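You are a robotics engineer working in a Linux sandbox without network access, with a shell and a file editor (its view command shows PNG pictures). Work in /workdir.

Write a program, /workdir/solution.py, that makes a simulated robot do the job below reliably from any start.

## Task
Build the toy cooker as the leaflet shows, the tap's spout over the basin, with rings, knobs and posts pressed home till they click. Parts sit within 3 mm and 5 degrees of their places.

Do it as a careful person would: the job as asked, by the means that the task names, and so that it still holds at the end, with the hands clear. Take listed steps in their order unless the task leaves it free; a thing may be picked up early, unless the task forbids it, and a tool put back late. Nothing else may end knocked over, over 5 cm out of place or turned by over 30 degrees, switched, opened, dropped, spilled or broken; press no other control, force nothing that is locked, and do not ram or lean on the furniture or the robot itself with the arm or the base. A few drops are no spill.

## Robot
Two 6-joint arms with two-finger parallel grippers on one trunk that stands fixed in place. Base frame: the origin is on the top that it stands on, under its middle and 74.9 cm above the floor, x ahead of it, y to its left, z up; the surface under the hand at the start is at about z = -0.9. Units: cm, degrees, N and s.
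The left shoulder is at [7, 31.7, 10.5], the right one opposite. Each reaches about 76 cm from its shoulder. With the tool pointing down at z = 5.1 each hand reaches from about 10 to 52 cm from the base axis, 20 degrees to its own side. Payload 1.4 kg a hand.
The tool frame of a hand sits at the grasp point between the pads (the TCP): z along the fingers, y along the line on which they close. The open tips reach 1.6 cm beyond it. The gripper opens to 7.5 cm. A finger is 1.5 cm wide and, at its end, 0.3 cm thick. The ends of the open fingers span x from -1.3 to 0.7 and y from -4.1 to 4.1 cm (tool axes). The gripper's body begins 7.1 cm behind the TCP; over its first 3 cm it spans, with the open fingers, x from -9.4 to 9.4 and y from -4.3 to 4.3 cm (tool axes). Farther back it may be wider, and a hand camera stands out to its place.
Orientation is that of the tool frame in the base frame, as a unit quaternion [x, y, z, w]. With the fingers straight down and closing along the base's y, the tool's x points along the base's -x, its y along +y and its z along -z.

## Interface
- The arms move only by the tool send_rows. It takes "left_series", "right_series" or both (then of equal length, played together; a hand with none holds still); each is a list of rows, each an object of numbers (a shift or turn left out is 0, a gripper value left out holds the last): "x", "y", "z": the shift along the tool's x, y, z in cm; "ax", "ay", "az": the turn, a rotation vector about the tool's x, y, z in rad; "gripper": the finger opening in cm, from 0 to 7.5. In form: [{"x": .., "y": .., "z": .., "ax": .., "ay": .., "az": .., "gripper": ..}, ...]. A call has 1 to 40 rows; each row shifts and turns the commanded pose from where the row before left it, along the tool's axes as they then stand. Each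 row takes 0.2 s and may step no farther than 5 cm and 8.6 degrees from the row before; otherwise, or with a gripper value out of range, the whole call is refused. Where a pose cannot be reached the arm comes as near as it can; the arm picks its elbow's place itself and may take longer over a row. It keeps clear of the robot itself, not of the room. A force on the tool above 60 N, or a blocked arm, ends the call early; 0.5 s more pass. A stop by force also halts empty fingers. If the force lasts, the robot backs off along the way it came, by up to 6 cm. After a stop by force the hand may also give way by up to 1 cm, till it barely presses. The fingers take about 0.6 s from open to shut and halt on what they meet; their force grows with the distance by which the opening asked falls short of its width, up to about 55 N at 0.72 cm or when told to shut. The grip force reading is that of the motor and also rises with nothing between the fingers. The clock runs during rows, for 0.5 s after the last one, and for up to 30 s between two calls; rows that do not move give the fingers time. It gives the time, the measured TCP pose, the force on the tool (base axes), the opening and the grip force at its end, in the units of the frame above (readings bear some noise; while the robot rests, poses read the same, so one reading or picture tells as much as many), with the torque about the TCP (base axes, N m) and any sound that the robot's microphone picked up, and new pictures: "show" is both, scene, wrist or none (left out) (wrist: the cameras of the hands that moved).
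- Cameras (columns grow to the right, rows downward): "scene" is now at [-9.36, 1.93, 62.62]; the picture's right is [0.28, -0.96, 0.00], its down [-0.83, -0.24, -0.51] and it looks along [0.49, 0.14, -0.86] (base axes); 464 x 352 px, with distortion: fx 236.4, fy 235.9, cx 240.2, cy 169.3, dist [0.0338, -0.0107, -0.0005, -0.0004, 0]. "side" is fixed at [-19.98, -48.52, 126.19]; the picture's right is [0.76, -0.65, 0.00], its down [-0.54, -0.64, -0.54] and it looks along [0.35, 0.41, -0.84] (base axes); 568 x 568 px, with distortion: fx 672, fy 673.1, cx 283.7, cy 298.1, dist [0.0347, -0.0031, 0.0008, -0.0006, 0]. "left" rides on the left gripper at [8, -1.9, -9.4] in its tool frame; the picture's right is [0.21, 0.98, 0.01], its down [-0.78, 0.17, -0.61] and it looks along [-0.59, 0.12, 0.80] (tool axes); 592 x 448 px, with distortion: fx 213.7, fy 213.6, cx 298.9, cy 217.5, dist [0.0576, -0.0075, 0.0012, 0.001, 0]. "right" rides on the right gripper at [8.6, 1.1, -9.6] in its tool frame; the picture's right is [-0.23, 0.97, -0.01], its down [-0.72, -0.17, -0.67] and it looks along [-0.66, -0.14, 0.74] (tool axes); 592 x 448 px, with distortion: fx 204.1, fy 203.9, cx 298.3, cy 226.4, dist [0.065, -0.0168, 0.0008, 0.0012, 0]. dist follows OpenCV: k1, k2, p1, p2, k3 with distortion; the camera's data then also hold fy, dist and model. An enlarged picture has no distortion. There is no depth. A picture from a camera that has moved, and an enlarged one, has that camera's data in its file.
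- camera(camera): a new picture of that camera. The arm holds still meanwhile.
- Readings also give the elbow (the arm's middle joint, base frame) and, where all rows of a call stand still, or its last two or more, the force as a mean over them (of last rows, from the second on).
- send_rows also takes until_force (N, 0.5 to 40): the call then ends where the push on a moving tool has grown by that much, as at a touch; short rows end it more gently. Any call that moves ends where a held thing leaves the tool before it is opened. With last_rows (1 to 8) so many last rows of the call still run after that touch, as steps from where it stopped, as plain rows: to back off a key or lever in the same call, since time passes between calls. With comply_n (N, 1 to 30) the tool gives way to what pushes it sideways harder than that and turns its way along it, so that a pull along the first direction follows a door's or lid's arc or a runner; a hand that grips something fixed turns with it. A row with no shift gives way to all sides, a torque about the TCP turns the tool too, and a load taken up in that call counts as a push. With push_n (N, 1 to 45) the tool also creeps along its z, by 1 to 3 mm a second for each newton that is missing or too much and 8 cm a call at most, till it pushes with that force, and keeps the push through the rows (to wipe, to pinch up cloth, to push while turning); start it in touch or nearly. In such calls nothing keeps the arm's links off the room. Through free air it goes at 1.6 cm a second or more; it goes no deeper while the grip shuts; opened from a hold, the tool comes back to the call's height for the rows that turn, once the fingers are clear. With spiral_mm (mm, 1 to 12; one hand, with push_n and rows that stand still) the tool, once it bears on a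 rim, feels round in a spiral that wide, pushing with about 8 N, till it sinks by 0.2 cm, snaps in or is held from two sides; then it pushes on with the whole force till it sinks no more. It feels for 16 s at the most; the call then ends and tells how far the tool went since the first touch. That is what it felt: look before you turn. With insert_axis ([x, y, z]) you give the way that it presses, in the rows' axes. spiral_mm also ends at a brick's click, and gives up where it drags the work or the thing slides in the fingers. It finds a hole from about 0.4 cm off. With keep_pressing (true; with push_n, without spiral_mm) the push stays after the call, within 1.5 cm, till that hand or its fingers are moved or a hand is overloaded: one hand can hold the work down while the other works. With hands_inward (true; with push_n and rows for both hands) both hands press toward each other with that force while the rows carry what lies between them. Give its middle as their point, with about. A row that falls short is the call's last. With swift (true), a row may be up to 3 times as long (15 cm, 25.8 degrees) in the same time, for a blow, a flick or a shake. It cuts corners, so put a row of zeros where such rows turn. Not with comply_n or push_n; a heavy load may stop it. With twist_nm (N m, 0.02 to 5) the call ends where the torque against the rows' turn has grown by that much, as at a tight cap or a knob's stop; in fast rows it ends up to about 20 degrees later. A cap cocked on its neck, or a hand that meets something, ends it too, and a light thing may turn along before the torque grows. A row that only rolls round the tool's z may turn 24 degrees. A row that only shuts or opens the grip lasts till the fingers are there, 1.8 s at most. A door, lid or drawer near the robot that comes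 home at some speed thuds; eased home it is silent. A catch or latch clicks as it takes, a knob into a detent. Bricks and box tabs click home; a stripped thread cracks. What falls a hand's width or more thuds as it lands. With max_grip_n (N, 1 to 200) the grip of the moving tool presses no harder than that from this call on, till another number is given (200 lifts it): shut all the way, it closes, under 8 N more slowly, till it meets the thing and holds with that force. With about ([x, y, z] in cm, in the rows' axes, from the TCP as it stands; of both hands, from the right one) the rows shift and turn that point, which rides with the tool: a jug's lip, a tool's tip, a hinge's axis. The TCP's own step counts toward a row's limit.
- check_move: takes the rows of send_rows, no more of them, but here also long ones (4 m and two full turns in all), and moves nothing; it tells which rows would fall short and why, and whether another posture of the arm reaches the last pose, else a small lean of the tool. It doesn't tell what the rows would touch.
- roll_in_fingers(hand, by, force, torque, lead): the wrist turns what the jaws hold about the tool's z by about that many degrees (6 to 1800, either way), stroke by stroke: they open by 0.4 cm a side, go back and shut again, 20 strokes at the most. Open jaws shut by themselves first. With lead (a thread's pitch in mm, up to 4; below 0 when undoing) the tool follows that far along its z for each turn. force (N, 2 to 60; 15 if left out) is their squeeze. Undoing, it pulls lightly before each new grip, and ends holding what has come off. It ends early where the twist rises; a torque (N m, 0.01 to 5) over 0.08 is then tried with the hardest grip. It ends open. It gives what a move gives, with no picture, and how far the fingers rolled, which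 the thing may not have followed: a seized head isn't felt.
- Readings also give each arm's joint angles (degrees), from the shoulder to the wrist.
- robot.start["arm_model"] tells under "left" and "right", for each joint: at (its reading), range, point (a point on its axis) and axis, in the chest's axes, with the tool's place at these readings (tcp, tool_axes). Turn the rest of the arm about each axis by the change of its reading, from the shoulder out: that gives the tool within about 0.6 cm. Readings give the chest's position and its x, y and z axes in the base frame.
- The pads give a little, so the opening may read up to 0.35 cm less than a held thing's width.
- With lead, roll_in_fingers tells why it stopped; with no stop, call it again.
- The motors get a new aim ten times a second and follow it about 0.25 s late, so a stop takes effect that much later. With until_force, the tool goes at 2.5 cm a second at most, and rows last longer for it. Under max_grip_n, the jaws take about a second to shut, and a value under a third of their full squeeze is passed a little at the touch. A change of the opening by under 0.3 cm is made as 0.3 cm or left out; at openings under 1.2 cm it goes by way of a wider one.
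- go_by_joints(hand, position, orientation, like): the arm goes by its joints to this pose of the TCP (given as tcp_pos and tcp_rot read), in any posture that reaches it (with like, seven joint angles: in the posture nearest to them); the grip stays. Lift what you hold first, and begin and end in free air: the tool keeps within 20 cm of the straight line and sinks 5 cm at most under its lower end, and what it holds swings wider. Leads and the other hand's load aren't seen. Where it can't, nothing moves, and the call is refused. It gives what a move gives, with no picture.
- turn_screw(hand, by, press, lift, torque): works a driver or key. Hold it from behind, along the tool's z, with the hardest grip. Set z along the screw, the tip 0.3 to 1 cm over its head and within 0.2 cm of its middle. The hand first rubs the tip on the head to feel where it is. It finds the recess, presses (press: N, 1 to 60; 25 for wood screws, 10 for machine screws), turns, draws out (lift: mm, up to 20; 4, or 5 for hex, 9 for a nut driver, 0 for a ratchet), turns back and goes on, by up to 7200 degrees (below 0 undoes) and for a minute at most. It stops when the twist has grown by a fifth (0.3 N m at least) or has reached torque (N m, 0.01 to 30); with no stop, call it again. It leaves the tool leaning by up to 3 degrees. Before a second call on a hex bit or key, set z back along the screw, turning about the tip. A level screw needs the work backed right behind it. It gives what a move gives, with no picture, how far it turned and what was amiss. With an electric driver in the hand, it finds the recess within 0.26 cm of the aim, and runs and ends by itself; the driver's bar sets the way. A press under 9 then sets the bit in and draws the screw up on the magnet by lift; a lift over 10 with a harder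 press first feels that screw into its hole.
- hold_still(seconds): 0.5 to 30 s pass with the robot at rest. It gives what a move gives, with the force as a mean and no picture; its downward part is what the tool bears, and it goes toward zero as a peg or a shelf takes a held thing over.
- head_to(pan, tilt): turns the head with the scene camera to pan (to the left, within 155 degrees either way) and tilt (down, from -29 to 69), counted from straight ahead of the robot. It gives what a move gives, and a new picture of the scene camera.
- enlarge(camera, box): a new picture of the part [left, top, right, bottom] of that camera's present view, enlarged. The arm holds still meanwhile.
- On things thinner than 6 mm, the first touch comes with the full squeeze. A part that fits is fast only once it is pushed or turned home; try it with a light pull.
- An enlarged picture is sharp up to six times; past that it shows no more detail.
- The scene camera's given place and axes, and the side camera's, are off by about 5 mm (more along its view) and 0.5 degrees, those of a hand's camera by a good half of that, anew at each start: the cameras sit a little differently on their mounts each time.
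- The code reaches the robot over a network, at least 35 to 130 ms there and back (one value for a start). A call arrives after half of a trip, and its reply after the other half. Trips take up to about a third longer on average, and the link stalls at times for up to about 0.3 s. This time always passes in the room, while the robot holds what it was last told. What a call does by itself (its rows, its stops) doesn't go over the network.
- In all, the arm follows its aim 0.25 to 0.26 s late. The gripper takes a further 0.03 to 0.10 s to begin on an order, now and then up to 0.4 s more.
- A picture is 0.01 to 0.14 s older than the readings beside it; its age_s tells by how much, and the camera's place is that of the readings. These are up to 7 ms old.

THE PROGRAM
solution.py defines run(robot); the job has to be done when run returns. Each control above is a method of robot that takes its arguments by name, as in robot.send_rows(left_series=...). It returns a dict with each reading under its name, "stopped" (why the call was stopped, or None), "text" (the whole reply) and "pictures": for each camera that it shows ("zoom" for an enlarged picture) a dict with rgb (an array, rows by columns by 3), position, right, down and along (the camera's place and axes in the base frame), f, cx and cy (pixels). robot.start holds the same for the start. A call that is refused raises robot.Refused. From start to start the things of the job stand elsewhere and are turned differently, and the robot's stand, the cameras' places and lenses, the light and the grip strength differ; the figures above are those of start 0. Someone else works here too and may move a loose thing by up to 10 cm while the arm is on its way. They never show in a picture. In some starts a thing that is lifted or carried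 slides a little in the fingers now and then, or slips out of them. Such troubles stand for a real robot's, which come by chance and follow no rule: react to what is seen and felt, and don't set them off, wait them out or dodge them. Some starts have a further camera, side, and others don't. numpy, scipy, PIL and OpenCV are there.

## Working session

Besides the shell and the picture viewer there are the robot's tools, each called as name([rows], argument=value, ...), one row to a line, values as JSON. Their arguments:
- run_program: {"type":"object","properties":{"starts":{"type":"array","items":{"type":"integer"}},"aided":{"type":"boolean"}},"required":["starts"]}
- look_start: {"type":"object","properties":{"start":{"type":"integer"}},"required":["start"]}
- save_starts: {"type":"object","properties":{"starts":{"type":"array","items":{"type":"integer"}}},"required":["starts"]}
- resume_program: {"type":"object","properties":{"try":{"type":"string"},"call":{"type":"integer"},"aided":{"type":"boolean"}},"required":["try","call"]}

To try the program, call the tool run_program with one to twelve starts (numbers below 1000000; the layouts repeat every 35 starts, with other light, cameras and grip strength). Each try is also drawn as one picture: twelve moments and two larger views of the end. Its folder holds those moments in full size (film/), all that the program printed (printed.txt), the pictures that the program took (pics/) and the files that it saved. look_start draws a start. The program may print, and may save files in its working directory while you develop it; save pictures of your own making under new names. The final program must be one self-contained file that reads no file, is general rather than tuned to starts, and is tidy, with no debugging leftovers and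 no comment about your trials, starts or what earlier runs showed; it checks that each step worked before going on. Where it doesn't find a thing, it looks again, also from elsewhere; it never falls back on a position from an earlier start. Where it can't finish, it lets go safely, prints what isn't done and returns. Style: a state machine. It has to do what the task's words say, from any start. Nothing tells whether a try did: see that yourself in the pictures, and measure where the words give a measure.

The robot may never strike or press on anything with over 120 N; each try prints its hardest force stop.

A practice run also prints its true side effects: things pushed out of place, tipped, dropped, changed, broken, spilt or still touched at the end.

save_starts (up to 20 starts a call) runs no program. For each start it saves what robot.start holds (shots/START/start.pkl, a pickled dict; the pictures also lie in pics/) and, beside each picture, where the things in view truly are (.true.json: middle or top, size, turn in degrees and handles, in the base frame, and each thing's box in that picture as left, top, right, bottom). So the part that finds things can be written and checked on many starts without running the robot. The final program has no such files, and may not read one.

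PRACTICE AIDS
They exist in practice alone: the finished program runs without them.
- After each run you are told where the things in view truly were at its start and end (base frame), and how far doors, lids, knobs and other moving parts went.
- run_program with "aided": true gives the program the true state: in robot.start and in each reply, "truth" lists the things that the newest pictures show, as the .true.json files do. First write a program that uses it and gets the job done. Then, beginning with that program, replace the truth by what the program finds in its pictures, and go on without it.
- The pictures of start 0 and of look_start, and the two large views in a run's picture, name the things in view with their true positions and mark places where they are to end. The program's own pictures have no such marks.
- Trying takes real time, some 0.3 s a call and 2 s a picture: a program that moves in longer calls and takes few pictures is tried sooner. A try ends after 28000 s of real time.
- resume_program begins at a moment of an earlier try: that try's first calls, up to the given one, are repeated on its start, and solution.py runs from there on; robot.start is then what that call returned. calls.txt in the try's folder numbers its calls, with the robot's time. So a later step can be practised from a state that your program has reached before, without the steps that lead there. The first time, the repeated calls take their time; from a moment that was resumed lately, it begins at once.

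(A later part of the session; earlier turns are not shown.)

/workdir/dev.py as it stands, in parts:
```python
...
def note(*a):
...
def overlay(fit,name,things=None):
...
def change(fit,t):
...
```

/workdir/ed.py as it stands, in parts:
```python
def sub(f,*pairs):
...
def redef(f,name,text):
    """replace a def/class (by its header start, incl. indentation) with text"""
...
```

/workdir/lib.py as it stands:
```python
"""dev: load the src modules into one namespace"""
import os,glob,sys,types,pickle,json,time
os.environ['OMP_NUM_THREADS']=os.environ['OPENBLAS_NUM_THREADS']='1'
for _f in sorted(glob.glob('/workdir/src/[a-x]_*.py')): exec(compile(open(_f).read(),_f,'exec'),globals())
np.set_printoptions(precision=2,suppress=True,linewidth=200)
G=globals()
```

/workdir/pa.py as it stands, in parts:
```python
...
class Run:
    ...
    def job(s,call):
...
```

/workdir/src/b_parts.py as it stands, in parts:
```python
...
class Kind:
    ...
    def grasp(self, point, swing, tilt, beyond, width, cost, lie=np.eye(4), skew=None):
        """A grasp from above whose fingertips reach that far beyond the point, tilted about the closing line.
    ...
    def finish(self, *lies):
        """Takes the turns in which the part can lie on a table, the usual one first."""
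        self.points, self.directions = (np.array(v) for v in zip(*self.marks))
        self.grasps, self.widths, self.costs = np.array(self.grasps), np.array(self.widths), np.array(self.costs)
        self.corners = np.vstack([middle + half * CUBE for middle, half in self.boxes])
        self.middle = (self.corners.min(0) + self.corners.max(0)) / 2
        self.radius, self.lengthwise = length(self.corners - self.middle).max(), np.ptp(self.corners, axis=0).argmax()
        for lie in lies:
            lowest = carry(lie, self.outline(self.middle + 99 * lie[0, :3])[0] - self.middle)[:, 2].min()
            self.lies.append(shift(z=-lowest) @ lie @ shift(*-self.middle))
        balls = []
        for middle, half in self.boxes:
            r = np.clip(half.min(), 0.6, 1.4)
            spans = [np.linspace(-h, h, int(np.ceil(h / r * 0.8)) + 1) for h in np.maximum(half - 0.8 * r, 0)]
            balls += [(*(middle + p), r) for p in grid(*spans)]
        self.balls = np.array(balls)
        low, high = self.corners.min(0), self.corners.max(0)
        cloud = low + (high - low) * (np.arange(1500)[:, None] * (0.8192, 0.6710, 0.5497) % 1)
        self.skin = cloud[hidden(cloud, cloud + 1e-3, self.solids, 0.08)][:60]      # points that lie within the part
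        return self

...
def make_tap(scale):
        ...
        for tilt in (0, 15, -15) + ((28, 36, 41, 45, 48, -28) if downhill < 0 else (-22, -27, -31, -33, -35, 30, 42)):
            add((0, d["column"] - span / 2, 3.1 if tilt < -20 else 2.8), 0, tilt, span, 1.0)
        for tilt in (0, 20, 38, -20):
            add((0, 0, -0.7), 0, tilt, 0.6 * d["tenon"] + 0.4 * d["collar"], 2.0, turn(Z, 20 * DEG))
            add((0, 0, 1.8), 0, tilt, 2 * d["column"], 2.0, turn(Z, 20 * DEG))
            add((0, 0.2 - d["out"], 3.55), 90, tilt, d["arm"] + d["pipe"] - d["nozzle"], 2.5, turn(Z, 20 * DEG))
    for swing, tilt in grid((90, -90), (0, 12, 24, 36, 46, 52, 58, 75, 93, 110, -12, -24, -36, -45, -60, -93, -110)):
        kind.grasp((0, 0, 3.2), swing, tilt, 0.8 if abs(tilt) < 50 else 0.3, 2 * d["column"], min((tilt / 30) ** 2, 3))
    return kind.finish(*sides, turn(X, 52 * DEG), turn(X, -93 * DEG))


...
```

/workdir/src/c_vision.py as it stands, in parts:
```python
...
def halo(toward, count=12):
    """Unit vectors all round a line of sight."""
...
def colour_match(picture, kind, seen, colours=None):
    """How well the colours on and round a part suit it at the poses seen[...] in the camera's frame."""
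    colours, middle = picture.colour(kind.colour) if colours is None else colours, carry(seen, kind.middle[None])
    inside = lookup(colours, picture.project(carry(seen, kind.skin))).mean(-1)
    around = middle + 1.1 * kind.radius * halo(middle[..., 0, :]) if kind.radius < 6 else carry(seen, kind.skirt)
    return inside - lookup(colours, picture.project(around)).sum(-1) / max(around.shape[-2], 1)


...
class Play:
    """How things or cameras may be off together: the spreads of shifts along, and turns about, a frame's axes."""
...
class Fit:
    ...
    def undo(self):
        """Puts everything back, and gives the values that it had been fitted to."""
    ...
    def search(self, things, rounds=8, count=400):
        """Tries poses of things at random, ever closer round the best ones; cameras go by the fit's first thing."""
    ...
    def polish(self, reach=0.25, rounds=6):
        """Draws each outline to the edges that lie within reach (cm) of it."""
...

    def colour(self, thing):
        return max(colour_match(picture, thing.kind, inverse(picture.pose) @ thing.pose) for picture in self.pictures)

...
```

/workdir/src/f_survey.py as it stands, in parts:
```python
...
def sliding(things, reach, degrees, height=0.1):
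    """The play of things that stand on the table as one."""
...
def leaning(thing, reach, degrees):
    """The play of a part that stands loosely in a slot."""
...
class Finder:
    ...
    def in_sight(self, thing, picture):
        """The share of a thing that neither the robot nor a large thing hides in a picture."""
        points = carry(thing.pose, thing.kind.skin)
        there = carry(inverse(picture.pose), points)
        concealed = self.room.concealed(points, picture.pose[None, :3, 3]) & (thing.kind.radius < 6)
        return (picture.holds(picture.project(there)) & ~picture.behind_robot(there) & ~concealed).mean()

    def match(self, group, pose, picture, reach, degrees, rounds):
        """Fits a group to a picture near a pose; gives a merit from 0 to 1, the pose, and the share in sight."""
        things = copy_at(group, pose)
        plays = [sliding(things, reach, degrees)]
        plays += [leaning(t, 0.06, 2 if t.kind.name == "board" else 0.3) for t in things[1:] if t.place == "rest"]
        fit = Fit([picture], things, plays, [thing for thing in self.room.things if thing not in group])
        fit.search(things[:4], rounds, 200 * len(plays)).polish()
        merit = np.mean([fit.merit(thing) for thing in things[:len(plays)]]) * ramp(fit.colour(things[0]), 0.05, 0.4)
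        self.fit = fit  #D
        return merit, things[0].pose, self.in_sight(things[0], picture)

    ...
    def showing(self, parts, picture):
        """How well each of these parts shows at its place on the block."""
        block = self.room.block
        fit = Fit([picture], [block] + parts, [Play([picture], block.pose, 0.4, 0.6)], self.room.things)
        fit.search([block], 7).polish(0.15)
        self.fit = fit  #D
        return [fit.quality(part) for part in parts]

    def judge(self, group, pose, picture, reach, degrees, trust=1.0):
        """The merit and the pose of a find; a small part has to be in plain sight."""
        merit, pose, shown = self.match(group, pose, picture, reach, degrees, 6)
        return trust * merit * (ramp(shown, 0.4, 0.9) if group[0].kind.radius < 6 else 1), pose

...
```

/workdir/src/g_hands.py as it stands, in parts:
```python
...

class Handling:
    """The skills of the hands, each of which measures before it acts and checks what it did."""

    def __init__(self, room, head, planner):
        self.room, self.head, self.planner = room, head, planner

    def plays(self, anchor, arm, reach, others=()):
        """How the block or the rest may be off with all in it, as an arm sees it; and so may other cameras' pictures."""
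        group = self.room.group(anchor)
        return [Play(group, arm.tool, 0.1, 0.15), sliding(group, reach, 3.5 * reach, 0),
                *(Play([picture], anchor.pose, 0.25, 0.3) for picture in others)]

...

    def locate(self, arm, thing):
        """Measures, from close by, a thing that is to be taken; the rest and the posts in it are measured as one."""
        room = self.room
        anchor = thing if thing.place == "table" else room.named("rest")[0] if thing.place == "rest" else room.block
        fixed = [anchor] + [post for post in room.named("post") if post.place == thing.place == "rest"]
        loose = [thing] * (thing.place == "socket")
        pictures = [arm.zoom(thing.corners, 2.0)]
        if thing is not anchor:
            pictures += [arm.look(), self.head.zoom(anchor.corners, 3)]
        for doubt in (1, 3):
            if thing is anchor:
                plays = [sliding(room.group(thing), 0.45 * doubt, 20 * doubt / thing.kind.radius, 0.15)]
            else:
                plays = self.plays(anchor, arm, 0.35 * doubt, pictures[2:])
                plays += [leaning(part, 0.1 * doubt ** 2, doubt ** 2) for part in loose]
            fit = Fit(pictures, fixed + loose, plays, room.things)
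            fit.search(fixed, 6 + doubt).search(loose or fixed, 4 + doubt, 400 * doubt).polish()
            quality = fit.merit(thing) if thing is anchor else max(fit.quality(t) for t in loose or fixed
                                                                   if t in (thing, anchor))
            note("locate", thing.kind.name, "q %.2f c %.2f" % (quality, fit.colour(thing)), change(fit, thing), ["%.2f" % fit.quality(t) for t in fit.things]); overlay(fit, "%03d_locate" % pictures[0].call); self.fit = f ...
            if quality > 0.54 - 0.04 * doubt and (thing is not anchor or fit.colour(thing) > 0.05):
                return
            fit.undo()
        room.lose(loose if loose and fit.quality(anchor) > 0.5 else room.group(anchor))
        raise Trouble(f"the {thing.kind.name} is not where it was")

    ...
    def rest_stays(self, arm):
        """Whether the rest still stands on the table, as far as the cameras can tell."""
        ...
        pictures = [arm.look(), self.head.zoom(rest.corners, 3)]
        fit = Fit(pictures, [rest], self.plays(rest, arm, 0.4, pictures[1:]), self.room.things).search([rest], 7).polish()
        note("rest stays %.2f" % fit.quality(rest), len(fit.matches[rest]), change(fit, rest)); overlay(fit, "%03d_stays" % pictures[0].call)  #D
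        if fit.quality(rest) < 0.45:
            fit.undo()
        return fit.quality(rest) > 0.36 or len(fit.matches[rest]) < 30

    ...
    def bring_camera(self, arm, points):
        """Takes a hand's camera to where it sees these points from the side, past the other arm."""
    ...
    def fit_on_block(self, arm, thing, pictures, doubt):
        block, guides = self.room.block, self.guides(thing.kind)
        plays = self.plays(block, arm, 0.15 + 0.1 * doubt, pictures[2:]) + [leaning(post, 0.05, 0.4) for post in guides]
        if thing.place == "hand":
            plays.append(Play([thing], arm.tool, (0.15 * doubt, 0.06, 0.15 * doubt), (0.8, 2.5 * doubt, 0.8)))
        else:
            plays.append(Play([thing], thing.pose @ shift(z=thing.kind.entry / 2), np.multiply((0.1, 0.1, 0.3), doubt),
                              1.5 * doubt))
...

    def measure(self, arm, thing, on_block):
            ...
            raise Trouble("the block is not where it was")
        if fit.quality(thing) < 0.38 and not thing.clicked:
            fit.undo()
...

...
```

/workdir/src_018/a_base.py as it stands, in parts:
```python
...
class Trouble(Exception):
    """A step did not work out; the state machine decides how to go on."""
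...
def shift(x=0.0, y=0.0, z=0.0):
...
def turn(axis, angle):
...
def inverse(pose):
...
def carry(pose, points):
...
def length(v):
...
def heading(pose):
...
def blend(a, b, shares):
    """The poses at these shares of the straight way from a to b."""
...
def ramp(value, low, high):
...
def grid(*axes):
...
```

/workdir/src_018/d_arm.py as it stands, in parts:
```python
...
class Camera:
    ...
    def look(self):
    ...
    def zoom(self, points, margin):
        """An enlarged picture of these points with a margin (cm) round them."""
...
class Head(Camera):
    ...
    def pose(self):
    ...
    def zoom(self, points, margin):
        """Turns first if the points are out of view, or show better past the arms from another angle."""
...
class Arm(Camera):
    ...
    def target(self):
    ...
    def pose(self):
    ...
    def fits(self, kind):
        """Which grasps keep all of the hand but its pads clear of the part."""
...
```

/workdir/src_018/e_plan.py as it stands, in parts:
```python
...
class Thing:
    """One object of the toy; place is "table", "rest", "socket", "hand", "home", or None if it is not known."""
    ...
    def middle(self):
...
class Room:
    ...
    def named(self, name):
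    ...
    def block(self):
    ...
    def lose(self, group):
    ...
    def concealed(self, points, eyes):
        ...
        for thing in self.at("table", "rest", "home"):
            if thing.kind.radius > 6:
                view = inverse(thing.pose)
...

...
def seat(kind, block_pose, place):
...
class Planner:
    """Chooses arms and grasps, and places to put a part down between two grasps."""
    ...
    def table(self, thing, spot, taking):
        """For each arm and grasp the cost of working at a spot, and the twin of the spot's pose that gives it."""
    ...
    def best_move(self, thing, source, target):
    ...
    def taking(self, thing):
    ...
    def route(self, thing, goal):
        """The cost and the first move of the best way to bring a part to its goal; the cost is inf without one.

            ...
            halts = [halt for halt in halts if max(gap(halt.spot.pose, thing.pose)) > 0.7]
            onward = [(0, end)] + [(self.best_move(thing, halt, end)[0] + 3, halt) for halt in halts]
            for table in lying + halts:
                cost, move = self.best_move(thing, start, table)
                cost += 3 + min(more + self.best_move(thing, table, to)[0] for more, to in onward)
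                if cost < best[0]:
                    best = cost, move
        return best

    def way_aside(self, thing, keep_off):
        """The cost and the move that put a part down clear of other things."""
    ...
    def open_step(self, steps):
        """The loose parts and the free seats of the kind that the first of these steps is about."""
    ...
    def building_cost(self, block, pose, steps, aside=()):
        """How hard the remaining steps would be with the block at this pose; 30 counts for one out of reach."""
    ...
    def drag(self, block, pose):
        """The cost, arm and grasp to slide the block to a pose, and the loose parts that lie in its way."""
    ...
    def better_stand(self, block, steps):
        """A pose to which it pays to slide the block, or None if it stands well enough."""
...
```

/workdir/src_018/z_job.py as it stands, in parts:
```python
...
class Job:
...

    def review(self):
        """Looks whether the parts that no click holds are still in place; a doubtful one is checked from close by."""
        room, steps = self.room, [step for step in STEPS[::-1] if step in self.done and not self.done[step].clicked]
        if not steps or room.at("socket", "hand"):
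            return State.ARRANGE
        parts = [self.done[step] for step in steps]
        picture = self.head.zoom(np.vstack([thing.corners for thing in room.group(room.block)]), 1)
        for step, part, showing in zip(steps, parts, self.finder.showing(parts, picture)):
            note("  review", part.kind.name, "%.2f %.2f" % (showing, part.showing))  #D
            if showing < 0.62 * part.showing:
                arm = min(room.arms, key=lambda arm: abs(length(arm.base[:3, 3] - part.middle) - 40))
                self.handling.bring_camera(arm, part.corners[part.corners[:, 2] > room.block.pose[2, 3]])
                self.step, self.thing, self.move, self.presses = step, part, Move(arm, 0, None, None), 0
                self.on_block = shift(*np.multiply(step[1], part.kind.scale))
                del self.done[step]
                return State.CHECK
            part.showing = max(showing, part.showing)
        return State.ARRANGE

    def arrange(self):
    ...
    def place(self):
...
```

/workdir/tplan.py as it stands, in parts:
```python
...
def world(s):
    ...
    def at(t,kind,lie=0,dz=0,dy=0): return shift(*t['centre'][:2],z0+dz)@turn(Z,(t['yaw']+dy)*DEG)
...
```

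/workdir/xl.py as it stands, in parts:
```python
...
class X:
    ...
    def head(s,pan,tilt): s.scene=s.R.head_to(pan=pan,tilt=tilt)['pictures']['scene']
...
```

View /workdir/v/a.png

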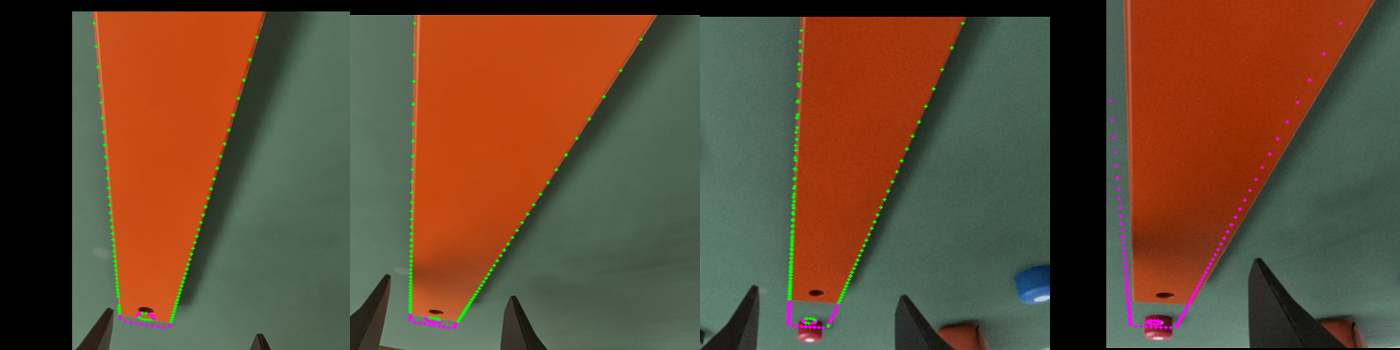

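```bash
cd /workdir && python3 - <<'E'
from ed import *
redef('g','    def locate','''
    def locate(self, arm, thing):
        """Measures, from close by, a thing that is to be taken; the rest and the posts in it are measured as one."""
        room = self.room
        anchor = thing if thing.place == "table" else room.named("rest")[0] if thing.place == "rest" else room.block
        fixed = [anchor] + [post for post in room.named("post") if post.place == thing.place == "rest"]
        loose = [thing] * (thing.place == "socket")
        pictures = [arm.zoom(thing.corners, 2.0)] + ([] if thing is anchor else [arm.look()])
        overview = [self.head.zoom(anchor.corners, 3)] if anchor.kind.large else []
        for doubt in (1, 3):
            if thing is anchor:
                plays = [sliding(room.group(thing), 0.45 * doubt, 20 * doubt / thing.kind.radius, 0.15)]
            else:
                plays = self.plays(anchor, arm, 0.35 * doubt) + [leaning(t, doubt ** 2 / 10, doubt ** 2) for t in loose]
            fit = Fit(pictures + overview, fixed + loose, plays + askew(overview, anchor), room.things)
            fit.search(fixed, 6 + doubt).search(loose or fixed, 4 + doubt, 400 * doubt).polish()
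            quality = fit.merit(thing) if thing is anchor else max(fit.quality(t) for t in loose or fixed
                                                                   if t in (thing, anchor))
            note("locate", thing.kind.name, "q %.2f c %.2f" % (quality, fit.colour(thing)), change(fit, thing), ["%.2f" % fit.quality(t) for t in fit.things]); overlay(fit, "%03d_locate" % pictures[0].call); self.fit = fit  #D
            if quality > 0.54 - 0.04 * doubt and (thing is not anchor or fit.colour(thing) > 0.05):
                return
            fit.undo()
        room.lose(loose if loose and fit.quality(anchor) > 0.5 else room.group(anchor))
        raise Trouble(f"the {thing.kind.name} is not where it was")
''')
redef('g','    def plays','''
    def plays(self, anchor, arm, reach):
        """How the block or the rest may be off with all in it, as an arm sees it."""
        group = self.room.group(anchor)
        return [Play(group, arm.tool, 0.1, 0.15), sliding(group, reach, 3.5 * reach, 0)]
''')
sub('g','''class Handling:''','''def askew(pictures, thing):
    """The plays of pictures of a thing that other cameras than the working hand's have taken."""
    return [Play([picture], thing.pose, 0.25, 0.3) for picture in pictures]


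class Handling:''',
'''        fit = Fit(pictures, [rest], self.plays(rest, arm, 0.4, pictures[1:]), self.room.things).search([rest], 7).polish()
''','''        plays = self.plays(rest, arm, 0.4) + askew(pictures[1:], rest)
        fit = Fit(pictures, [rest], plays, self.room.things).search([rest], 7).polish()
''',
'''        plays = self.plays(block, arm, 0.15 + 0.1 * doubt, pictures[2:]) + [leaning(post, 0.05, 0.4) for post in guides]
''','''        plays = self.plays(block, arm, 0.15 + 0.1 * doubt) + askew(pictures[2:], block)
        plays += [leaning(post, 0.05, 0.4) for post in guides]
''',
'''        if fit.quality(thing) < 0.38 and not thing.clicked:''','''        if fit.quality(thing) < 0.38 and fit.shows(thing) and not thing.clicked:''',
'''return fit.quality(rest) > 0.36 or len(fit.matches[rest]) < 30''','''return fit.quality(rest) > 0.36 or not fit.shows(rest)''')
sub('c','''    def colour(self, thing):
        return max(''','''    def shows(self, thing):
        """Whether enough of a thing is in view to tell anything about it."""
        return len(self.matches[thing]) >= 30

    def colour(self, thing):
        return max(''',
'''if kind.radius < 6 else carry(seen, kind.skirt)''','''if not kind.large else carry(seen, kind.skirt)''')
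sub('c','''    around = middle + 1.1 * kind.radius * halo(middle[..., 0, :]) if not kind.large else carry(seen, kind.skirt)''',
'''    around = carry(seen, kind.skirt) if kind.large else middle + 1.1 * kind.radius * halo(middle[..., 0, :])''')
sub('b','''        for lie in lies:
            lowest''','''        self.large = self.radius > 6
        for lie in lies:
            lowest''')
sub('e','if thing.kind.radius > 6:','if thing.kind.large:')
sub('f',' & (thing.kind.radius < 6)',' & (not thing.kind.large)',
'(ramp(shown, 0.4, 0.9) if group[0].kind.radius < 6 else 1)','(1 if group[0].kind.large else ramp(shown, 0.4, 0.9))',
'''        """How well each of these parts shows at its place on the block."""''','''        """How well those of these parts that are in view show at their places on the block."""''',
'''        return [fit.quality(part) for part in parts]''','''        return {part: fit.quality(part) for part in parts if fit.shows(part)}''',
'''        merit = np.mean([fit.merit(thing) for thing in things[:len(plays)]]) * ramp(fit.colour(things[0]), 0.05, 0.4)
''','''        merits = [fit.merit(thing) for thing in things[:len(plays)]]
        merit = min(np.mean(merits), 1.2 * merits[0]) * ramp(fit.colour(things[0]), 0.05, 0.4)
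''')
redef('z','    def review','''
    def review(self):
        """Looks whether the parts that no click holds are still in place; a doubtful one is checked from close by."""
        room, steps = self.room, {part: step for step, part in self.done.items() if not part.clicked}
        if not steps or room.at("socket", "hand"):
            return State.ARRANGE
        picture = self.head.zoom(np.vstack([thing.corners for thing in room.group(room.block)]), 1)
        for part, showing in self.finder.showing(list(steps), picture).items():
            note("  review", part.kind.name, "%.2f %.2f" % (showing, part.showing))  #D
            if showing < 0.62 * part.showing:
                arm = min(room.arms, key=lambda arm: abs(length(arm.base[:3, 3] - part.middle) - 40))
                self.handling.bring_camera(arm, part.corners + (0, 0, 2.5))
                self.step, self.thing, self.move, self.presses = steps[part], part, Move(arm, 0, None, None), 0
                self.on_block = shift(*np.multiply(self.step[1], part.kind.scale))
                del self.done[self.step]
                return State.CHECK
            part.showing = max(showing, part.showing)
        return State.ARRANGE
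''')
E
grep -n "radius [<>] 6" src/*.py; sed -n 18,60p tplan.py; ./nt 018_start39 | grep -A12 "CHOSE tap" | head -30; ./nt 018_start40 860 1130 | grep -v "enter\|lower\|push\|confirm" | head -60
```

```text
src/b_parts.py:100:        self.large = self.radius > 6
    R=types.SimpleNamespace(start=pickle.load(open(f"/workdir/shots/{s}/start.pkl","rb"))); room.arms=[Arm(R,room,h) for h in ARM_BASES]
    for a in room.arms: a.read_q=a.aim=STOWED
    return room,K,sc
if __name__=='__main__':
  for s in (map(int,sys.argv[1:]) if sys.argv[1:] else range(35)):
    t0=time.time(); room,K,sc=world(s); pl=Planner(room); blk=[t for t in room.things if t.kind.name=='block'][0]; out=[]
    c0=pl.building_cost(blk,blk.pose,STEPS); P=pl.better_stand(blk,STEPS); pre='%3.0f'%c0
    if P is not None:
        c,arm,g,aside=pl.drag(blk,P); pre+='>%2.0f %s(%3.0f,%3.0f,%3.0f)%s'%(pl.building_cost(blk,P,STEPS,aside),arm.side[0],*(P-blk.pose)[:2,3],np.degrees(heading(inverse(blk.pose)@P)),''.join(t.kind.name[:2] for t in aside))
        for t in aside:
            c,m=pl.way_aside(t,[Thing(blk.kind,p) for p in blend(blk.pose,P,np.linspace(0,1,4))])
            if np.isfinite(c): t.pose=m.target.pose
            else: pre+='!'
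        blk.pose=P
    t1=time.time()-t0; B=blk.pose
    for i,(name,p) in enumerate(STEPS):
        loose,goals=pl.open_step(STEPS[i:]); goal=goals[0]; t,r=allot(loose,goals,pl.route)
        if np.isfinite(r[0]): m=r[1]; out.append('%s%s%.0f/%d'%(m.arm.side[0].upper(),{'home':'','table':'t','socket':'s'}[m.target.place],r[0],np.degrees(np.arccos(-K[name].grasps[m.grasp][2,2]))))
        else: out.append('**'+name[:5])
        t.pose=goal.pose; t.place='home'
    print('%2d %-28s'%(s,pre),' '.join('%-5s'%o for o in out),'%.0f/%.0fs'%(t1,time.time()-t0),flush=True)
[863 104] measure q 0.89 0.76 n 112 397 blk [-0.05 -0.04 0.04 -0.03 0.02 0.04] part [0.04 -0. -0.02 -0.01 1.06 -0.1 ]
[863 104] SEATED post 0.04 -0.06 1.0 True
[868 104] review tap 0.22 0.82
[872 105] measure q 0.90 0.23 n 213 288 blk [-0.18 -0.15 0.09 0.06 0.08 0.32] part [-0.15 -0.31 0.25 1.42 0.71 0.74]
[872 105] measure q 0.86 0.71 n 240 279 blk [-0.18 -0.16 0.07 0.02 0.09 0.3 ] part [-1.5 -0.13 0.19 0.05 1.39 -3.11]
[872 105] SEATED tap 1.40 0.11 3.6 False
[872 105] TROUBLE the tap does not sit right
[882 106] CHOSE tap 1.6 right 182 home tilt 0
[887 106] locate tap q 0.82 c 0.64 [0.11 0.11 -0.09 -0.22 -0.23 -1.07] ['0.84', '0.82']
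[892 107] locate tap q 0.81 c 0.62 [0.01 -0.03 -0.04 0.25 0.04 -0.2 ] ['0.69', '0.81']
[894 107] at grasp [0.01 0.02 -0.02 0.1 -0.18 0.19]
[895 107] width 1.22 1.22 [-0.22 -0.15 0.06 0.74 -0.9 0.19]
[902 107] measure q 0.93 0.50 n 211 210 blk [-0.23 -1.38 0.04 -0.04 0.08 1.14] part [0.17 -0.08 0.06 -0.08 -1.24 0.58]
[902 108] measure q 0.94 0.45 n 207 214 blk [-0.23 -1.38 0.04 0.01 0.08 1.19] part [-0.31 -0.04 0.76 1.14 -3.56 1.17]
[908 109] measure q 0.92 0.48 n 272 314 blk [-0.05 0.03 -0. 0.03 0.07 0.05] part [0.01 -0.02 0.08 0.37 0.91 0.68]
[908 109] measure q 0.92 0.43 n 279 313 blk [-0.06 0.03 -0. 0.03 0.06 0.04] part [-0.16 -0.04 0.08 0.77 -2.64 0.86]
[931 110] measure q 0.93 0.49 n 280 330 blk [0.02 -0.03 -0.02 0. 0.05 0. ] part [-0.02 -0.06 0.08 1.14 0.26 0.99]
[931 111] measure q 0.93 0.51 n 279 326 blk [0.02 -0.03 -0.02 0. 0.04 0.01] part [-0.07 -0.02 0.23 1.25 2.26 0.97]
[954 112] measure q 0.92 0.53 n 274 321 blk [-0.03 0.01 0.02 0.01 0.03 0.12] part [-0.03 0. 0.15 0.47 1.79 0.36]
[954 112] measure q 0.92 0.53 n 274 323 blk [-0.03 0.01 0.02 0.01 0.03 0.12] part [-0.02 0. 0.16 0.47 1.84 0.38]
[977 113] measure q 0.92 0.54 n 269 303 blk [0.01 -0.01 -0.03 -0.03 0.02 -0.09] part [0. 0.02 -0.04 0.1 0.07 0.01]
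[977 114] measure q 0.92 0.56 n 269 292 blk [0.01 -0.01 -0.02 -0.03 0.02 -0.1 ] part [-0.1 -0.08 -0.26 0.44 -5.5 1.45]
[997 115] measure q 0.91 0.59 n 278 290 blk [0.02 0.02 0.03 0. 0.03 -0.02] part [-0.05 -0.11 -0.22 0.29 -4.89 1.75]
[997 115] measure q 0.91 0.57 n 280 296 blk [0.02 0.02 0.03 -0. 0.02 -0.02] part [-0.07 -0.1 -0.21 0.27 -5.22 1.53]
[1019 116] measure q 0.91 0.60 n 270 326 blk [-0.06 -0.04 -0.01 -0.01 0.02 0.04] part [-0.03 -0.05 0. -0.18 0.08 0.66]
[1040 117] measure q 0.92 0.64 n 258 328 blk [0.03 -0.01 0.02 -0.02 0. -0.04] part [0.02 0.02 0.02 -0.19 0.14 0.29]
[1058 117] TROUBLE the tap does not go in
[1079 118] measure q 0.94 0.72 n 243 207 blk [0.01 0. 0. 0.02 0. -0.05] part [0.02 0.03 0.03 0.18 0.07 0.48]
[1085 119] measure q 0.94 0.69 n 307 240 blk [-0.01 -0.01 -0.04 -0.03 -0.01 0.05] part [-0.04 -0.04 0.01 -0.4 0.85 0.74]
[1105 120] measure q 0.86 0.59 n 280 178 blk [0.02 0.04 0.02 -0.01 -0.05 -0.06] part [0.05 -0.04 0.1 -0.47 0.78 -0. ]
[1105 121] measure q 0.86 0.60 n 279 178 blk [0.02 0.04 0.02 -0.02 -0.05 -0.07] part [0.05 -0.04 0.1 -0.41 0.92 -0.02]
[1111 121] measure q 0.94 0.76 n 292 302 blk [-0.1 -0. 0.01 -0.02 0.01 0.08] part [-0.07 0.04 -0.06 0.2 -0.2 -1.82]
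[1111 121] SEATED tap 0.03 -0.06 1.9 False
[1119 122] review tap 0.60 0.00
[1119 122] review basin 0.36 0.76
[1123 122] measure q 0.77 0.45 n 277 283 blk [0.06 -0.04 0.03 -0.06 -0.06 0.01] part [-0.02 -0.03 0.71 -0.65 -5.99 0.01]
[1123 123] measure q 0.75 0.64 n 279 280 blk [0.06 -0.02 0.05 -0.06 -0.07 0.05] part [0.03 0.02 0.88 -1.83 -12.04 -5.03]
[1123 123] SEATED basin 0.24 0.85 12.1 False
[1126 123] measure q 0.79 0.78 n 279 278 blk [-0. -0.07 -0.04 -0.03 0.03 -0.09] part [-0.08 -0.08 -0.07 0.3 -0.05 0.06]
[1126 123] SEATED basin 0.17 0.82 12.1 False
[1129 124] measure q 0.81 0.78 n 276 278 blk [-0. -0.01 -0.01 -0.02 0.02 -0.02] part [-0.02 -0.01 -0.01 -0. 0.04 -0.01]
[1129 124] SEATED basin 0.16 0.81 12.1 False
[1129 124] TROUBLE the basin does not sit right
```

```bash
cd /workdir && ./py <<'E'
from fd import *
R=Run('018_start40'); last={}
for c in list(range(780,815))+list(range(885,935))+list(range(1056,1130)):
    T=R.L[c][2].get('truth') or []
    for t in T:
        if t['name'] in('toy tap','toy sink basin','toy cooker block'):
            v=(tuple(t['centre']),t['yaw'],t.get('tilt'))
            if last.get(t['name'])!=v and (c<903 or c>1056 or t['name']!='toy tap' or c%6==0): print(c,R.L[c][0],t['name'][4:9],*v)
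            last[t['name']]=v
E
./nt 018_start39 190 400 | grep -v "enter\|lower\|push\|confirm\|measure" | head -30
```

```text
780 send_rows cooke (20.3, -5.2, 3.3) -89.0 0
780 send_rows sink  (19.8, -11.6, 5.3) 117.0 0
780 send_rows tap (22.7, -11.6, 7.3) -89.0 0
885 enlarge cooke (20.2, -5.2, 3.3) -89.0 0
885 enlarge sink  (19.6, -11.6, 6.1) 101.0 10
885 enlarge tap (21.3, -11.6, 7.5) -94.0 2
895 send_rows cooke (20.3, -5.5, 3.3) -89.0 0
895 send_rows sink  (19.7, -12.0, 6.2) 102.0 12
895 send_rows tap (21.5, -11.9, 7.7) -92.0 4
896 send_rows cooke (20.1, -6.6, 3.5) -88.0 1
896 send_rows sink  (19.6, -12.9, 6.7) 104.0 18
896 send_rows tap (21.4, -12.7, 8.5) -88.0 6
897 send_rows cooke (20.0, -6.6, 3.3) -88.0 0
897 send_rows sink  (19.6, -13.1, 6.3) 104.0 20
897 send_rows tap (21.5, -12.2, 11.7) -84.0 1
898 send_rows tap (22.6, -11.8, 12.5) -79.0 2
912 send_rows tap (22.4, -13.2, 9.4) -79.0 2
917 send_rows sink  (19.6, -13.1, 6.3) 105.0 20
918 send_rows sink  (19.6, -13.1, 6.3) 105.0 19
922 send_rows sink  (19.6, -13.1, 6.2) 105.0 19
1056 send_rows sink  (19.6, -13.1, 6.2) 105.0 17
1056 send_rows tap (22.6, -12.8, 8.8) -83.0 2
1057 send_rows tap (22.6, -12.8, 9.7) -83.0 2
1058 send_rows tap (22.6, -12.9, 10.7) -83.0 2
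1066 send_rows tap (22.5, -12.9, 10.7) -83.0 2
1068 send_rows tap (22.5, -12.9, 14.6) -83.0 2
1069 go_by_joints tap (22.5, -12.9, 14.7) -83.0 2
1073 send_rows tap (21.6, -11.8, 12.9) -88.0 3
1074 head_to tap (21.5, -11.7, 12.9) -88.0 3
1075 send_rows tap (22.5, -12.8, 12.5) -83.0 2
1080 send_rows tap (22.5, -12.9, 10.0) -83.0 3
1086 send_rows tap (22.6, -12.9, 9.7) -84.0 2
1087 send_rows tap (22.6, -13.0, 9.5) -84.0 2
1088 send_rows tap (22.7, -13.1, 9.3) -84.0 2
1089 send_rows tap (22.7, -13.0, 9.1) -84.0 2
1091 send_rows tap (22.7, -13.0, 9.0) -84.0 2
1092 send_rows tap (22.6, -13.0, 8.8) -84.0 2
1093 send_rows tap (22.6, -13.0, 8.6) -84.0 2
1097 send_rows tap (22.6, -13.0, 8.4) -84.0 2
1098 send_rows tap (22.6, -13.0, 8.2) -84.0 2
1099 send_rows tap (22.6, -13.0, 8.1) -85.0 2
1100 send_rows tap (22.6, -13.0, 8.0) -85.0 2
1106 send_rows sink  (19.6, -13.1, 6.1) 105.0 12
1106 send_rows tap (22.6, -13.0, 7.3) -90.0 0
[197 56] SEATED basin 0.04 -0.04 0.5 False
[207 57] review basin 0.74 0.00
[207 59] TROUBLE the tap is out of reach
[214 60] review basin 0.74 0.74
[214 63] TROUBLE the tap is out of reach
[221 63] review basin 0.74 0.74
[221 66] TROUBLE the tap is out of reach
[228 67] review basin 0.75 0.74
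[228 70] TROUBLE the tap is out of reach
[235 70] review basin 0.74 0.75
[235 73] TROUBLE the tap is out of reach
[242 74] review basin 0.74 0.75
[242 77] TROUBLE the tap is out of reach
[249 78] review basin 0.74 0.75
[249 80] TROUBLE the tap is out of reach
[256 81] review basin 0.74 0.75
[256 84] TROUBLE the tap is out of reach
```

```bash
cd /workdir && python3 - <<'E'
from ed import *
sub('z','self.finder.showing(list(steps), picture)','self.finder.showing(list(steps)[::-1], picture)')
sub('g','''            plays.append(Play([thing], arm.tool, (0.15 * doubt, 0.06, 0.15 * doubt), (0.8, 2.5 * doubt, 0.8)))
''','''            plays.append(Play([thing], arm.tool, (0.15 * doubt, 0.06, 0.15 * doubt), (0.8, 2.5 * doubt, 0.8)))
            plays += [Play([thing], thing.pose, 0, (0, 0, 0.5 * doubt ** 2))] * (thing.kind.name == "tap")
''')
E
python3 treg.py 018_start40 measure | awk '$2>890 && $2<1090' | cut -c1-260
./py <<'E'
from fd import *
R=Run('018_start39'); job=R.job(207); pl=job.planner; room=job.room
loose,goals=pl.open_step(job.steps); t=loose[0]; goal=goals[0]
print(t.pose, goal.pose[:3,3], np.degrees(heading(goal.pose)))
def sh(n,T):
    for a in (0,1):
        i=np.flatnonzero(np.isfinite(T.costs[a])); print(n,'LR'[a],len(i),i[:60])
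sh('start',pl.taking(t)); sh('end',pl.table(t,goal,False))
for an in (90,180,270): sh(an,pl.table(t,goal._replace(pose=goal.pose@turn(Z,an*DEG),place='socket'),False))
E
```

```text
40 902 tap q 0.93 0.50 n 211 =>  q 0.26 0.54 n 222 230 blk [-0.24 -0.28 -0.01 -0.04 0.02 1.11] part [ 0.14 -0.12 0.2 1.12 -0.33 2.1 ] | q 0.95 1.01 n 215 227 blk [-0.23 -1.38 0.04 0.01 0.07 1.19] part [ 0.13 -0.21 0.22 -0.42 -1.15 9.86]
40 908 tap q 0.92 0.48 n 272 =>  q 0.60 0.48 n 273 321 blk [-0.29 -0.91 0.02 -0.08 0.09 1.11] part [ 0.16 -0.12 0.03 -0.68 -1.04 0.88] | q 0.91 0.86 n 275 318 blk [-0.28 -1.35 0.03 0.02 0.13 1.22] part [ 0.15 -0.24 0.17 -0.29 -0.66 10.09]
40 931 tap q 0.93 0.49 n 280 =>  q 0.59 0.48 n 279 316 blk [-0.27 -0.92 0.01 -0.09 0.09 1.12] part [ 0.13 -0.09 0.04 -0.66 -0.87 0.56] | q 0.92 0.84 n 278 319 blk [-0.26 -1.38 0. -0.01 0.09 1.21] part [ 0.09 -0.2 0.24 -0.39 -0.65 10.04]
40 954 tap q 0.92 0.53 n 274 =>  q 0.60 0.49 n 273 307 blk [-0.28 -0.93 0. -0.1 0.09 1.21] part [ 0.17 -0.12 0.04 -0.7 -0.89 1.21] | q 0.91 0.84 n 275 294 blk [-0.28 -1.37 0.02 -0.01 0.1 1.32] part [ 0.11 -0.21 0.28 -0.47 -0.58 10.31]
40 977 tap q 0.92 0.54 n 269 =>  q 0.66 0.46 n 271 269 blk [-0.27 -0.95 -0.01 -0.09 0.09 1.16] part [ 0.17 -0.09 0.02 -0.66 -0.97 0.73] | q 0.92 0.82 n 270 284 blk [-0.27 -1.38 -0.01 -0.04 0.09 1.22] part [ 0.09 -0.19 0.25 -0.73 -0.53 10.05]
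40 997 tap q 0.91 0.59 n 278 =>  q 0.52 0.40 n 267 270 blk [-0.23 -0.27 -0.05 -0.05 0.02 1.12] part [ 0.15 -0.03 0.2 0.1 -1.36 0.53] | q 0.91 0.87 n 270 291 blk [-0.24 -1.37 0.02 -0.01 0.12 1.25] part [ 0.15 -0.21 0.16 -0.67 -0.38 10.33]
40 1019 tap q 0.91 0.60 n 270 =>  q 0.67 0.44 n 268 279 blk [-0.31 -0.96 -0. -0.09 0.07 1.19] part [ 0.11 -0.12 0.1 -0.64 0.13 0.34] | q 0.91 0.85 n 270 304 blk [-0.3 -1.41 0.01 -0.04 0.1 1.27] part [ 0.1 -0.24 0.23 0.16 -0.48 10.07]
40 1040 tap q 0.92 0.64 n 258 =>  q 0.68 0.44 n 253 303 blk [-0.25 -1.03 -0.03 -0.05 0.09 1.21] part [ 0.14 0.17 0.08 0.96 -0.83 -0.4 ] | q 0.90 0.78 n 262 302 blk [-0.28 -1.42 0.03 -0.04 0.09 1.22] part [ 0.1 -0.21 0.3 0.07 -0.6 10.09]
40 1079 tap q 0.94 0.72 n 243 =>  q 0.94 0.74 n 243 205 blk [ 0.01 0. 0. 0.02 0. -0.05] part [0.02 0.03 0.03 0.11 0.04 0.61]
40 1085 tap q 0.94 0.69 n 307 =>  q 0.94 0.69 n 307 238 blk [-0.01 -0. -0.04 -0.02 -0.01 0.02] part [-0.03 -0.02 0.04 -0.13 0.85 0.85]
[[ 0.04 -0.56 -0.83 52.18]
 [-0.03 -0.83  0.55 31.89]
 [-1.    0.   -0.05  0.83]
 [ 0.    0.    0.    1.  ]] [38.32 13.9   6.49] -39.009046802358675
start L 23 [47 49 50 60 62 64 65 66 67 68 69 70 71 72 73 74 75 76 77 78 79 80 81]
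start R 0 []
end L 9 [183 184 185 186 199 209 210 211 212]
end R 5 [126 185 186 187 188]
90 L 6 [ 53 200 201 202 203 204]
90 R 3 [5 6 7]
180 L 10 [182 192 193 194 195 199 200 201 202 203]
180 R 4 [202 203 204 205]
270 L 6 [ 98 183 184 185 186 187]
270 R 3 [141 142 143]
```

```bash
cd /workdir && python3 - <<'E'
from ed import *
sub('b','''    return kind.finish(*sides, turn(X, 52''','''    for swing, tilt in grid((0, 180), (0, 12, 24, 36, -12, -24)):
        kind.grasp((0, d["column"] - span / 2, 3.0), swing, tilt, 0.8, span, 0.5 + (tilt / 30) ** 2)
    return kind.finish(*sides, turn(X, 52''')
sub('e','''            onward = [(0, end)] + [(self.best_move(thing, halt, end)[0] + 3, halt) for halt in halts]
            for table in lying + halts:
                cost, move = self.best_move(thing, start, table)
                cost += 3 + min(more + self.best_move(thing, table, to)[0] for more, to in onward)
                if cost < best[0]:
                    best = cost, move
''','''            onward = [(0, end)]                         # what it costs to get to the goal from each halt
            for table in 2 * halts + lying:
                rest = 3 + min(more + self.best_move(thing, table, to)[0] for more, to in onward)
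                onward += [(rest, table)] * (table.spot.place == "socket")
                cost, move = self.best_move(thing, start, table)
                if cost + rest < best[0]:
                    best = cost + rest, move
''')
E
cat > ttapplan.py <<'E'
from tplan import *
import tplan
for s in list(map(int,sys.argv[2:])) or range(35):
    lie=int(sys.argv[1]); t0=time.time(); room,K,sc=world(s); pl=Planner(room); blk=room.block; tap=room.named('tap')[0]
    if s!=8: tap.pose=tap.pose@inverse(tap.kind.lies[s%2])@tap.kind.lies[lie]
    pre='(%.0f,%.0f)'%tuple(tap.middle[:2]); P=pl.better_stand(blk,STEPS)
    if P is not None:
        c,arm,g,aside=pl.drag(blk,P); pre+=' slid '+''.join(t.kind.name[:2] for t in aside)
        for t in aside:
            c,m=pl.way_aside(t,[Thing(blk.kind,p) for p in blend(blk.pose,P,np.linspace(0,1,4))])
            if np.isfinite(c): t.pose=m.target.pose
            else: pre+='!'
        blk.pose=P
    b=room.named('basin')[0]; b.pose=seat(b.kind,blk.pose,STEPS[0][1]).pose; b.place='home'; out=[]
    for k in range(6):
        c,m=pl.route(tap,seat(tap.kind,blk.pose,STEPS[1][1]))
        if not np.isfinite(c): out.append('**** start %d'%np.isfinite(pl.taking(tap).costs).sum()); break
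        out.append('%s%d>%s %.0f'%(m.arm.side[0].upper(),m.grasp,m.target.place[0],c)); tap.pose,tap.place=m.target[:2]
        if tap.place=='home': break
    print(s,pre,' '.join(out),'%.0fs'%(time.time()-t0),flush=True)
E
(timeout 570 python3 ttapplan.py 0 > tmp/tp0.txt & timeout 570 python3 ttapplan.py 1 > tmp/tp1.txt; wait); paste tmp/tp0.txt tmp/tp1.txt | column -t -s$'\t'
```

```text
bash: column: command not found
```

```bash
cd /workdir && paste -d'|' tmp/tp0.txt tmp/tp1.txt
```

```text
0 (21,40) slid  L0>t 13 L2>s 7 L200>h 0 20s|0 (21,40) slid  L93>t 13 L141>h 5 17s
1 (57,12) slid  L79>t 18 L52>s 10 L217>h 1 33s|1 (57,12) slid  L170>t 18 L97>s 10 L183>h 1 34s
2 (15,36) slid  **** start 0 52s|2 (15,36) slid  **** start 0 53s
3 (28,17) L8>t 13 L2>s 7 R184>h 1 9s|3 (28,17) L143>s 11 L201>h 1 6s
4 (52,34) slid ri L1>t 13 L7>h 7 20s|4 (52,34) slid ri L92>t 18 L143>s 11 L199>h 2 23s
5 (40,11) R49>t 13 R53>s 7 R182>h 0 10s|5 (40,11) L137>t 9 R97>h 3 7s
6 (38,13) L26>t 20 R53>s 8 R183>h 0 9s|6 (38,13) L100>t 12 R121>h 5 6s
7 (24,44) slid  L5>s 11 L218>h 2 18s|7 (24,44) slid  L92>t 14 L98>s 8 L184>h 1 20s
8 (39,44) L203>h 3 2s|8 (39,44) L203>h 3 2s
9 (40,39) slid  L46>t 14 L53>s 7 L182>h 0 25s|9 (40,39) slid  L136>t 10 L97>h 3 22s
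10 (26,39) L1>t 15 L7>h 9 21s|10 (26,39) **** start 44 18s
11 (23,64) L47>t 14 L53>s 8 L183>h 0 8s|11 (23,64) L137>t 10 R138>h 4 5s
12 (17,24) L61>t 14 R52>s 6 L200>h 0 9s|12 (17,24) L139>h 4 3s
13 (29,38) slid  L1>t 12 R6>h 6 19s|13 (29,38) slid  L123>h 7 19s
14 (15,35) L61>t 12 L52>h 4 5s|14 (15,35) **** start 0 45s
15 (13,45) slid pl L7>s 10 L217>h 1 20s|15 (13,45) slid pl L100>t 14 L98>s 7 L183>h 1 23s
16 (59,28) L9>t 11 R53>h 4 6s|16 (59,28) L95>t 16 R141>s 10 L217>h 1 9s
17 (38,0) L49>t 12 R52>s 6 R200>h 0 9s|17 (38,0) R92>t 12 R98>h 5 6s
18 (50,46) slid rire L8>t 13 R2>s 7 L223>h 1 24s|18 (50,46) slid rire L98>s 7 L223>h 1 22s
19 (42,47) slid  L47>t 14 L53>s 8 L217>h 1 21s|19 (42,47) slid  L98>s 8 L183>h 1 18s
20 (38,-7) slid bata L50>s 8 R182>h 1 19s|20 (38,-8) slid bata L138>h 3 17s
21 (28,60) L40>s 9 L217>h 1 5s|21 (28,60) L97>s 7 L200>h 0 6s
22 (41,16) L47>t 14 L53>s 8 R183>h 0 8s|22 (41,16) L137>t 10 R98>h 4 6s
23 (34,35) slid  L3>s 8 L183>h 0 19s|23 (34,35) slid  L92>t 9 L97>h 3 19s
24 (12,12) slid tari R49>t 14 R53>s 8 R183>h 0 25s|24 (12,12) slid tari R138>h 3 19s
25 (33,1) R1>t 15 R4>s 9 R183>h 0 9s|25 (33,1) R92>t 9 R97>h 3 6s
26 (17,14) L47>t 14 R53>s 7 R222>h 1 9s|26 (17,14) R121>h 6 3s
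27 (48,45) L47>t 13 L53>s 7 L182>h 0 9s|27 (48,45) L143>h 6 3s
28 (24,22) L73>t 13 R7>h 6 18s|28 (24,22) L137>t 18 R143>s 11 L218>h 1 22s
29 (24,28) slid bari L0>t 15 L7>h 9 23s|29 (24,28) slid batari L94>t 14 L98>s 8 L184>h 2 26s
30 (37,66) slid re L19>t 14 R2>s 7 L223>h 1 50s|30 (37,66) slid re L121>h 5 45s
31 (43,35) L49>s 10 L200>h 0 6s|31 (43,35) L121>s 10 L223>h 1 6s
32 (28,13) R19>t 16 R51>s 7 R200>h 0 9s|32 (28,13) L152>t 18 L143>s 9 R200>h 0 8s
33 (32,52) slid ba L53>s 8 R184>h 1 20s|33 (32,52) slid ba L158>t 13 R96>h 3 21s
```

```bash
cd /workdir && ./py <<'E'
from tplan import *
room,K,sc=world(10); pl=Planner(room); blk=room.block; t=room.named('tap')[0]; t.pose=t.pose@inverse(t.kind.lies[0])@t.kind.lies[1]
print(blk.pose[:2,3],np.degrees(heading(blk.pose)),pl.building_cost(blk,blk.pose,STEPS))
b=room.named('basin')[0]; b.pose=seat(b.kind,blk.pose,STEPS[0][1]).pose; b.place='home'
goal=seat(t.kind,blk.pose,STEPS[1][1])
def sh(n,T):
    for a in (0,1):
        i=np.flatnonzero(np.isfinite(T.costs[a])); print(n,'LR'[a],len(i),i[:60])
sh('start',pl.taking(t)); sh('end',pl.table(t,goal,False)); print(goal.pose[:3,3])
for an in (90,180,270): sh(an,pl.table(t,goal._replace(pose=goal.pose@turn(Z,an*DEG),place='socket'),False))
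k=t.kind
for i in list(range(0,9))+list(range(45,55))+list(range(91,101))+list(range(137,146)): print(i,k.grasps[i][:3,2],k.grasps[i][:3,0],'tilt up %.0f'%np.degrees(np.arccos(-k.grasps[i][2,2])),room.arms[0].fits(k)[i])
E
```

```text
[35.4 11.5] -26.0 44.782832072109386
start L 44 [ 91  92  93  94  95  96  97  98  99 100 101 102 103 104 105 109 110 111 112 113 114 118 121 127 128 129 130 139 140 141 142 143 150 152 153 154 161 162 163 170 172 179 180 181]
start R 0 []
end L 4 [  7 217 218 219]
end R 5 [ 89 185 186 187 188]
[43.89 12.06  6.06]
90 L 6 [200 201 202 203 204 205]
90 R 1 [7]
180 L 4 [143 223 224 225]
180 R 4 [202 203 204 205]
270 L 6 [183 184 185 186 187 188]
270 R 2 [143 225]
0 [1.   0.   0.05] [ 0.05  0.   -1.  ] tilt up 93 True
1 [0.95 0.   0.31] [ 0.31  0.   -0.95] tilt up 108 True
2 [ 0.98  0.   -0.21] [-0.21  0.   -0.98] tilt up 78 True
3 [ 0.95  0.   -0.33] [-0.33  0.   -0.95] tilt up 71 True
4 [ 0.91  0.   -0.41] [-0.41  0.   -0.91] tilt up 66 True
5 [ 0.88  0.   -0.47] [-0.47  0.   -0.88] tilt up 62 True
6 [ 0.87  0.   -0.5 ] [-0.5   0.   -0.87] tilt up 60 True
7 [ 0.85  0.   -0.53] [-0.53  0.   -0.85] tilt up 58 True
8 [0.84 0.   0.54] [ 0.54  0.   -0.84] tilt up 123 True
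45 [ 0.94 -0.32 -0.07] [-0.32 -0.88 -0.34] tilt up 86 False
46 [1.   0.   0.05] [-0.05 -0.    1.  ] tilt up 93 True
47 [ 0.98  0.   -0.21] [ 0.21 -0.    0.98] tilt up 78 True
48 [ 0.95 -0.    0.31] [-0.31 -0.    0.95] tilt up 108 True
49 [ 0.91  0.   -0.42] [ 0.42 -0.    0.91] tilt up 65 True
50 [ 0.84  0.   -0.54] [ 0.54 -0.    0.84] tilt up 57 True
51 [ 0.79  0.   -0.62] [ 0.62 -0.    0.79] tilt up 52 True
52 [ 0.74  0.   -0.67] [ 0.67 -0.    0.74] tilt up 48 True
53 [ 0.71  0.   -0.71] [ 0.71 -0.    0.71] tilt up 45 True
54 [ 0.86 -0.    0.52] [-0.52 -0.    0.86] tilt up 121 True
91 [-1.    0.    0.05] [0.05 0.   1.  ] tilt up 93 True
92 [-0.98  0.   -0.21] [-0.21  0.    0.98] tilt up 78 True
93 [-0.95  0.    0.31] [0.31 0.   0.95] tilt up 108 True
94 [-0.91  0.   -0.42] [-0.42  0.    0.91] tilt up 65 True
95 [-0.84  0.   -0.54] [-0.54  0.    0.84] tilt up 57 True
96 [-0.79  0.   -0.62] [-0.62  0.    0.79] tilt up 52 True
97 [-0.74  0.   -0.67] [-0.67  0.    0.74] tilt up 48 True
98 [-0.71  0.   -0.71] [-0.71  0.    0.71] tilt up 45 True
99 [-0.86  0.    0.52] [0.52 0.   0.86] tilt up 121 True
100 [-1.    0.    0.05] [0.05 0.   1.  ] tilt up 93 True
137 [-0.95  0.    0.31] [-0.31 -0.   -0.95] tilt up 108 True
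138 [-0.98 -0.   -0.21] [ 0.21 -0.   -0.98] tilt up 78 True
139 [-0.95 -0.   -0.33] [ 0.33 -0.   -0.95] tilt up 71 True
140 [-0.91 -0.   -0.41] [ 0.41 -0.   -0.91] tilt up 66 True
141 [-0.88 -0.   -0.47] [ 0.47 -0.   -0.88] tilt up 62 True
142 [-0.87 -0.   -0.5 ] [ 0.5  -0.   -0.87] tilt up 60 True
143 [-0.85 -0.   -0.53] [ 0.53 -0.   -0.85] tilt up 58 True
144 [-0.84  0.    0.54] [-0.54 -0.   -0.84] tilt up 123 True
145 [-0.71  0.    0.71] [-0.71 -0.   -0.71] tilt up 135 True
```

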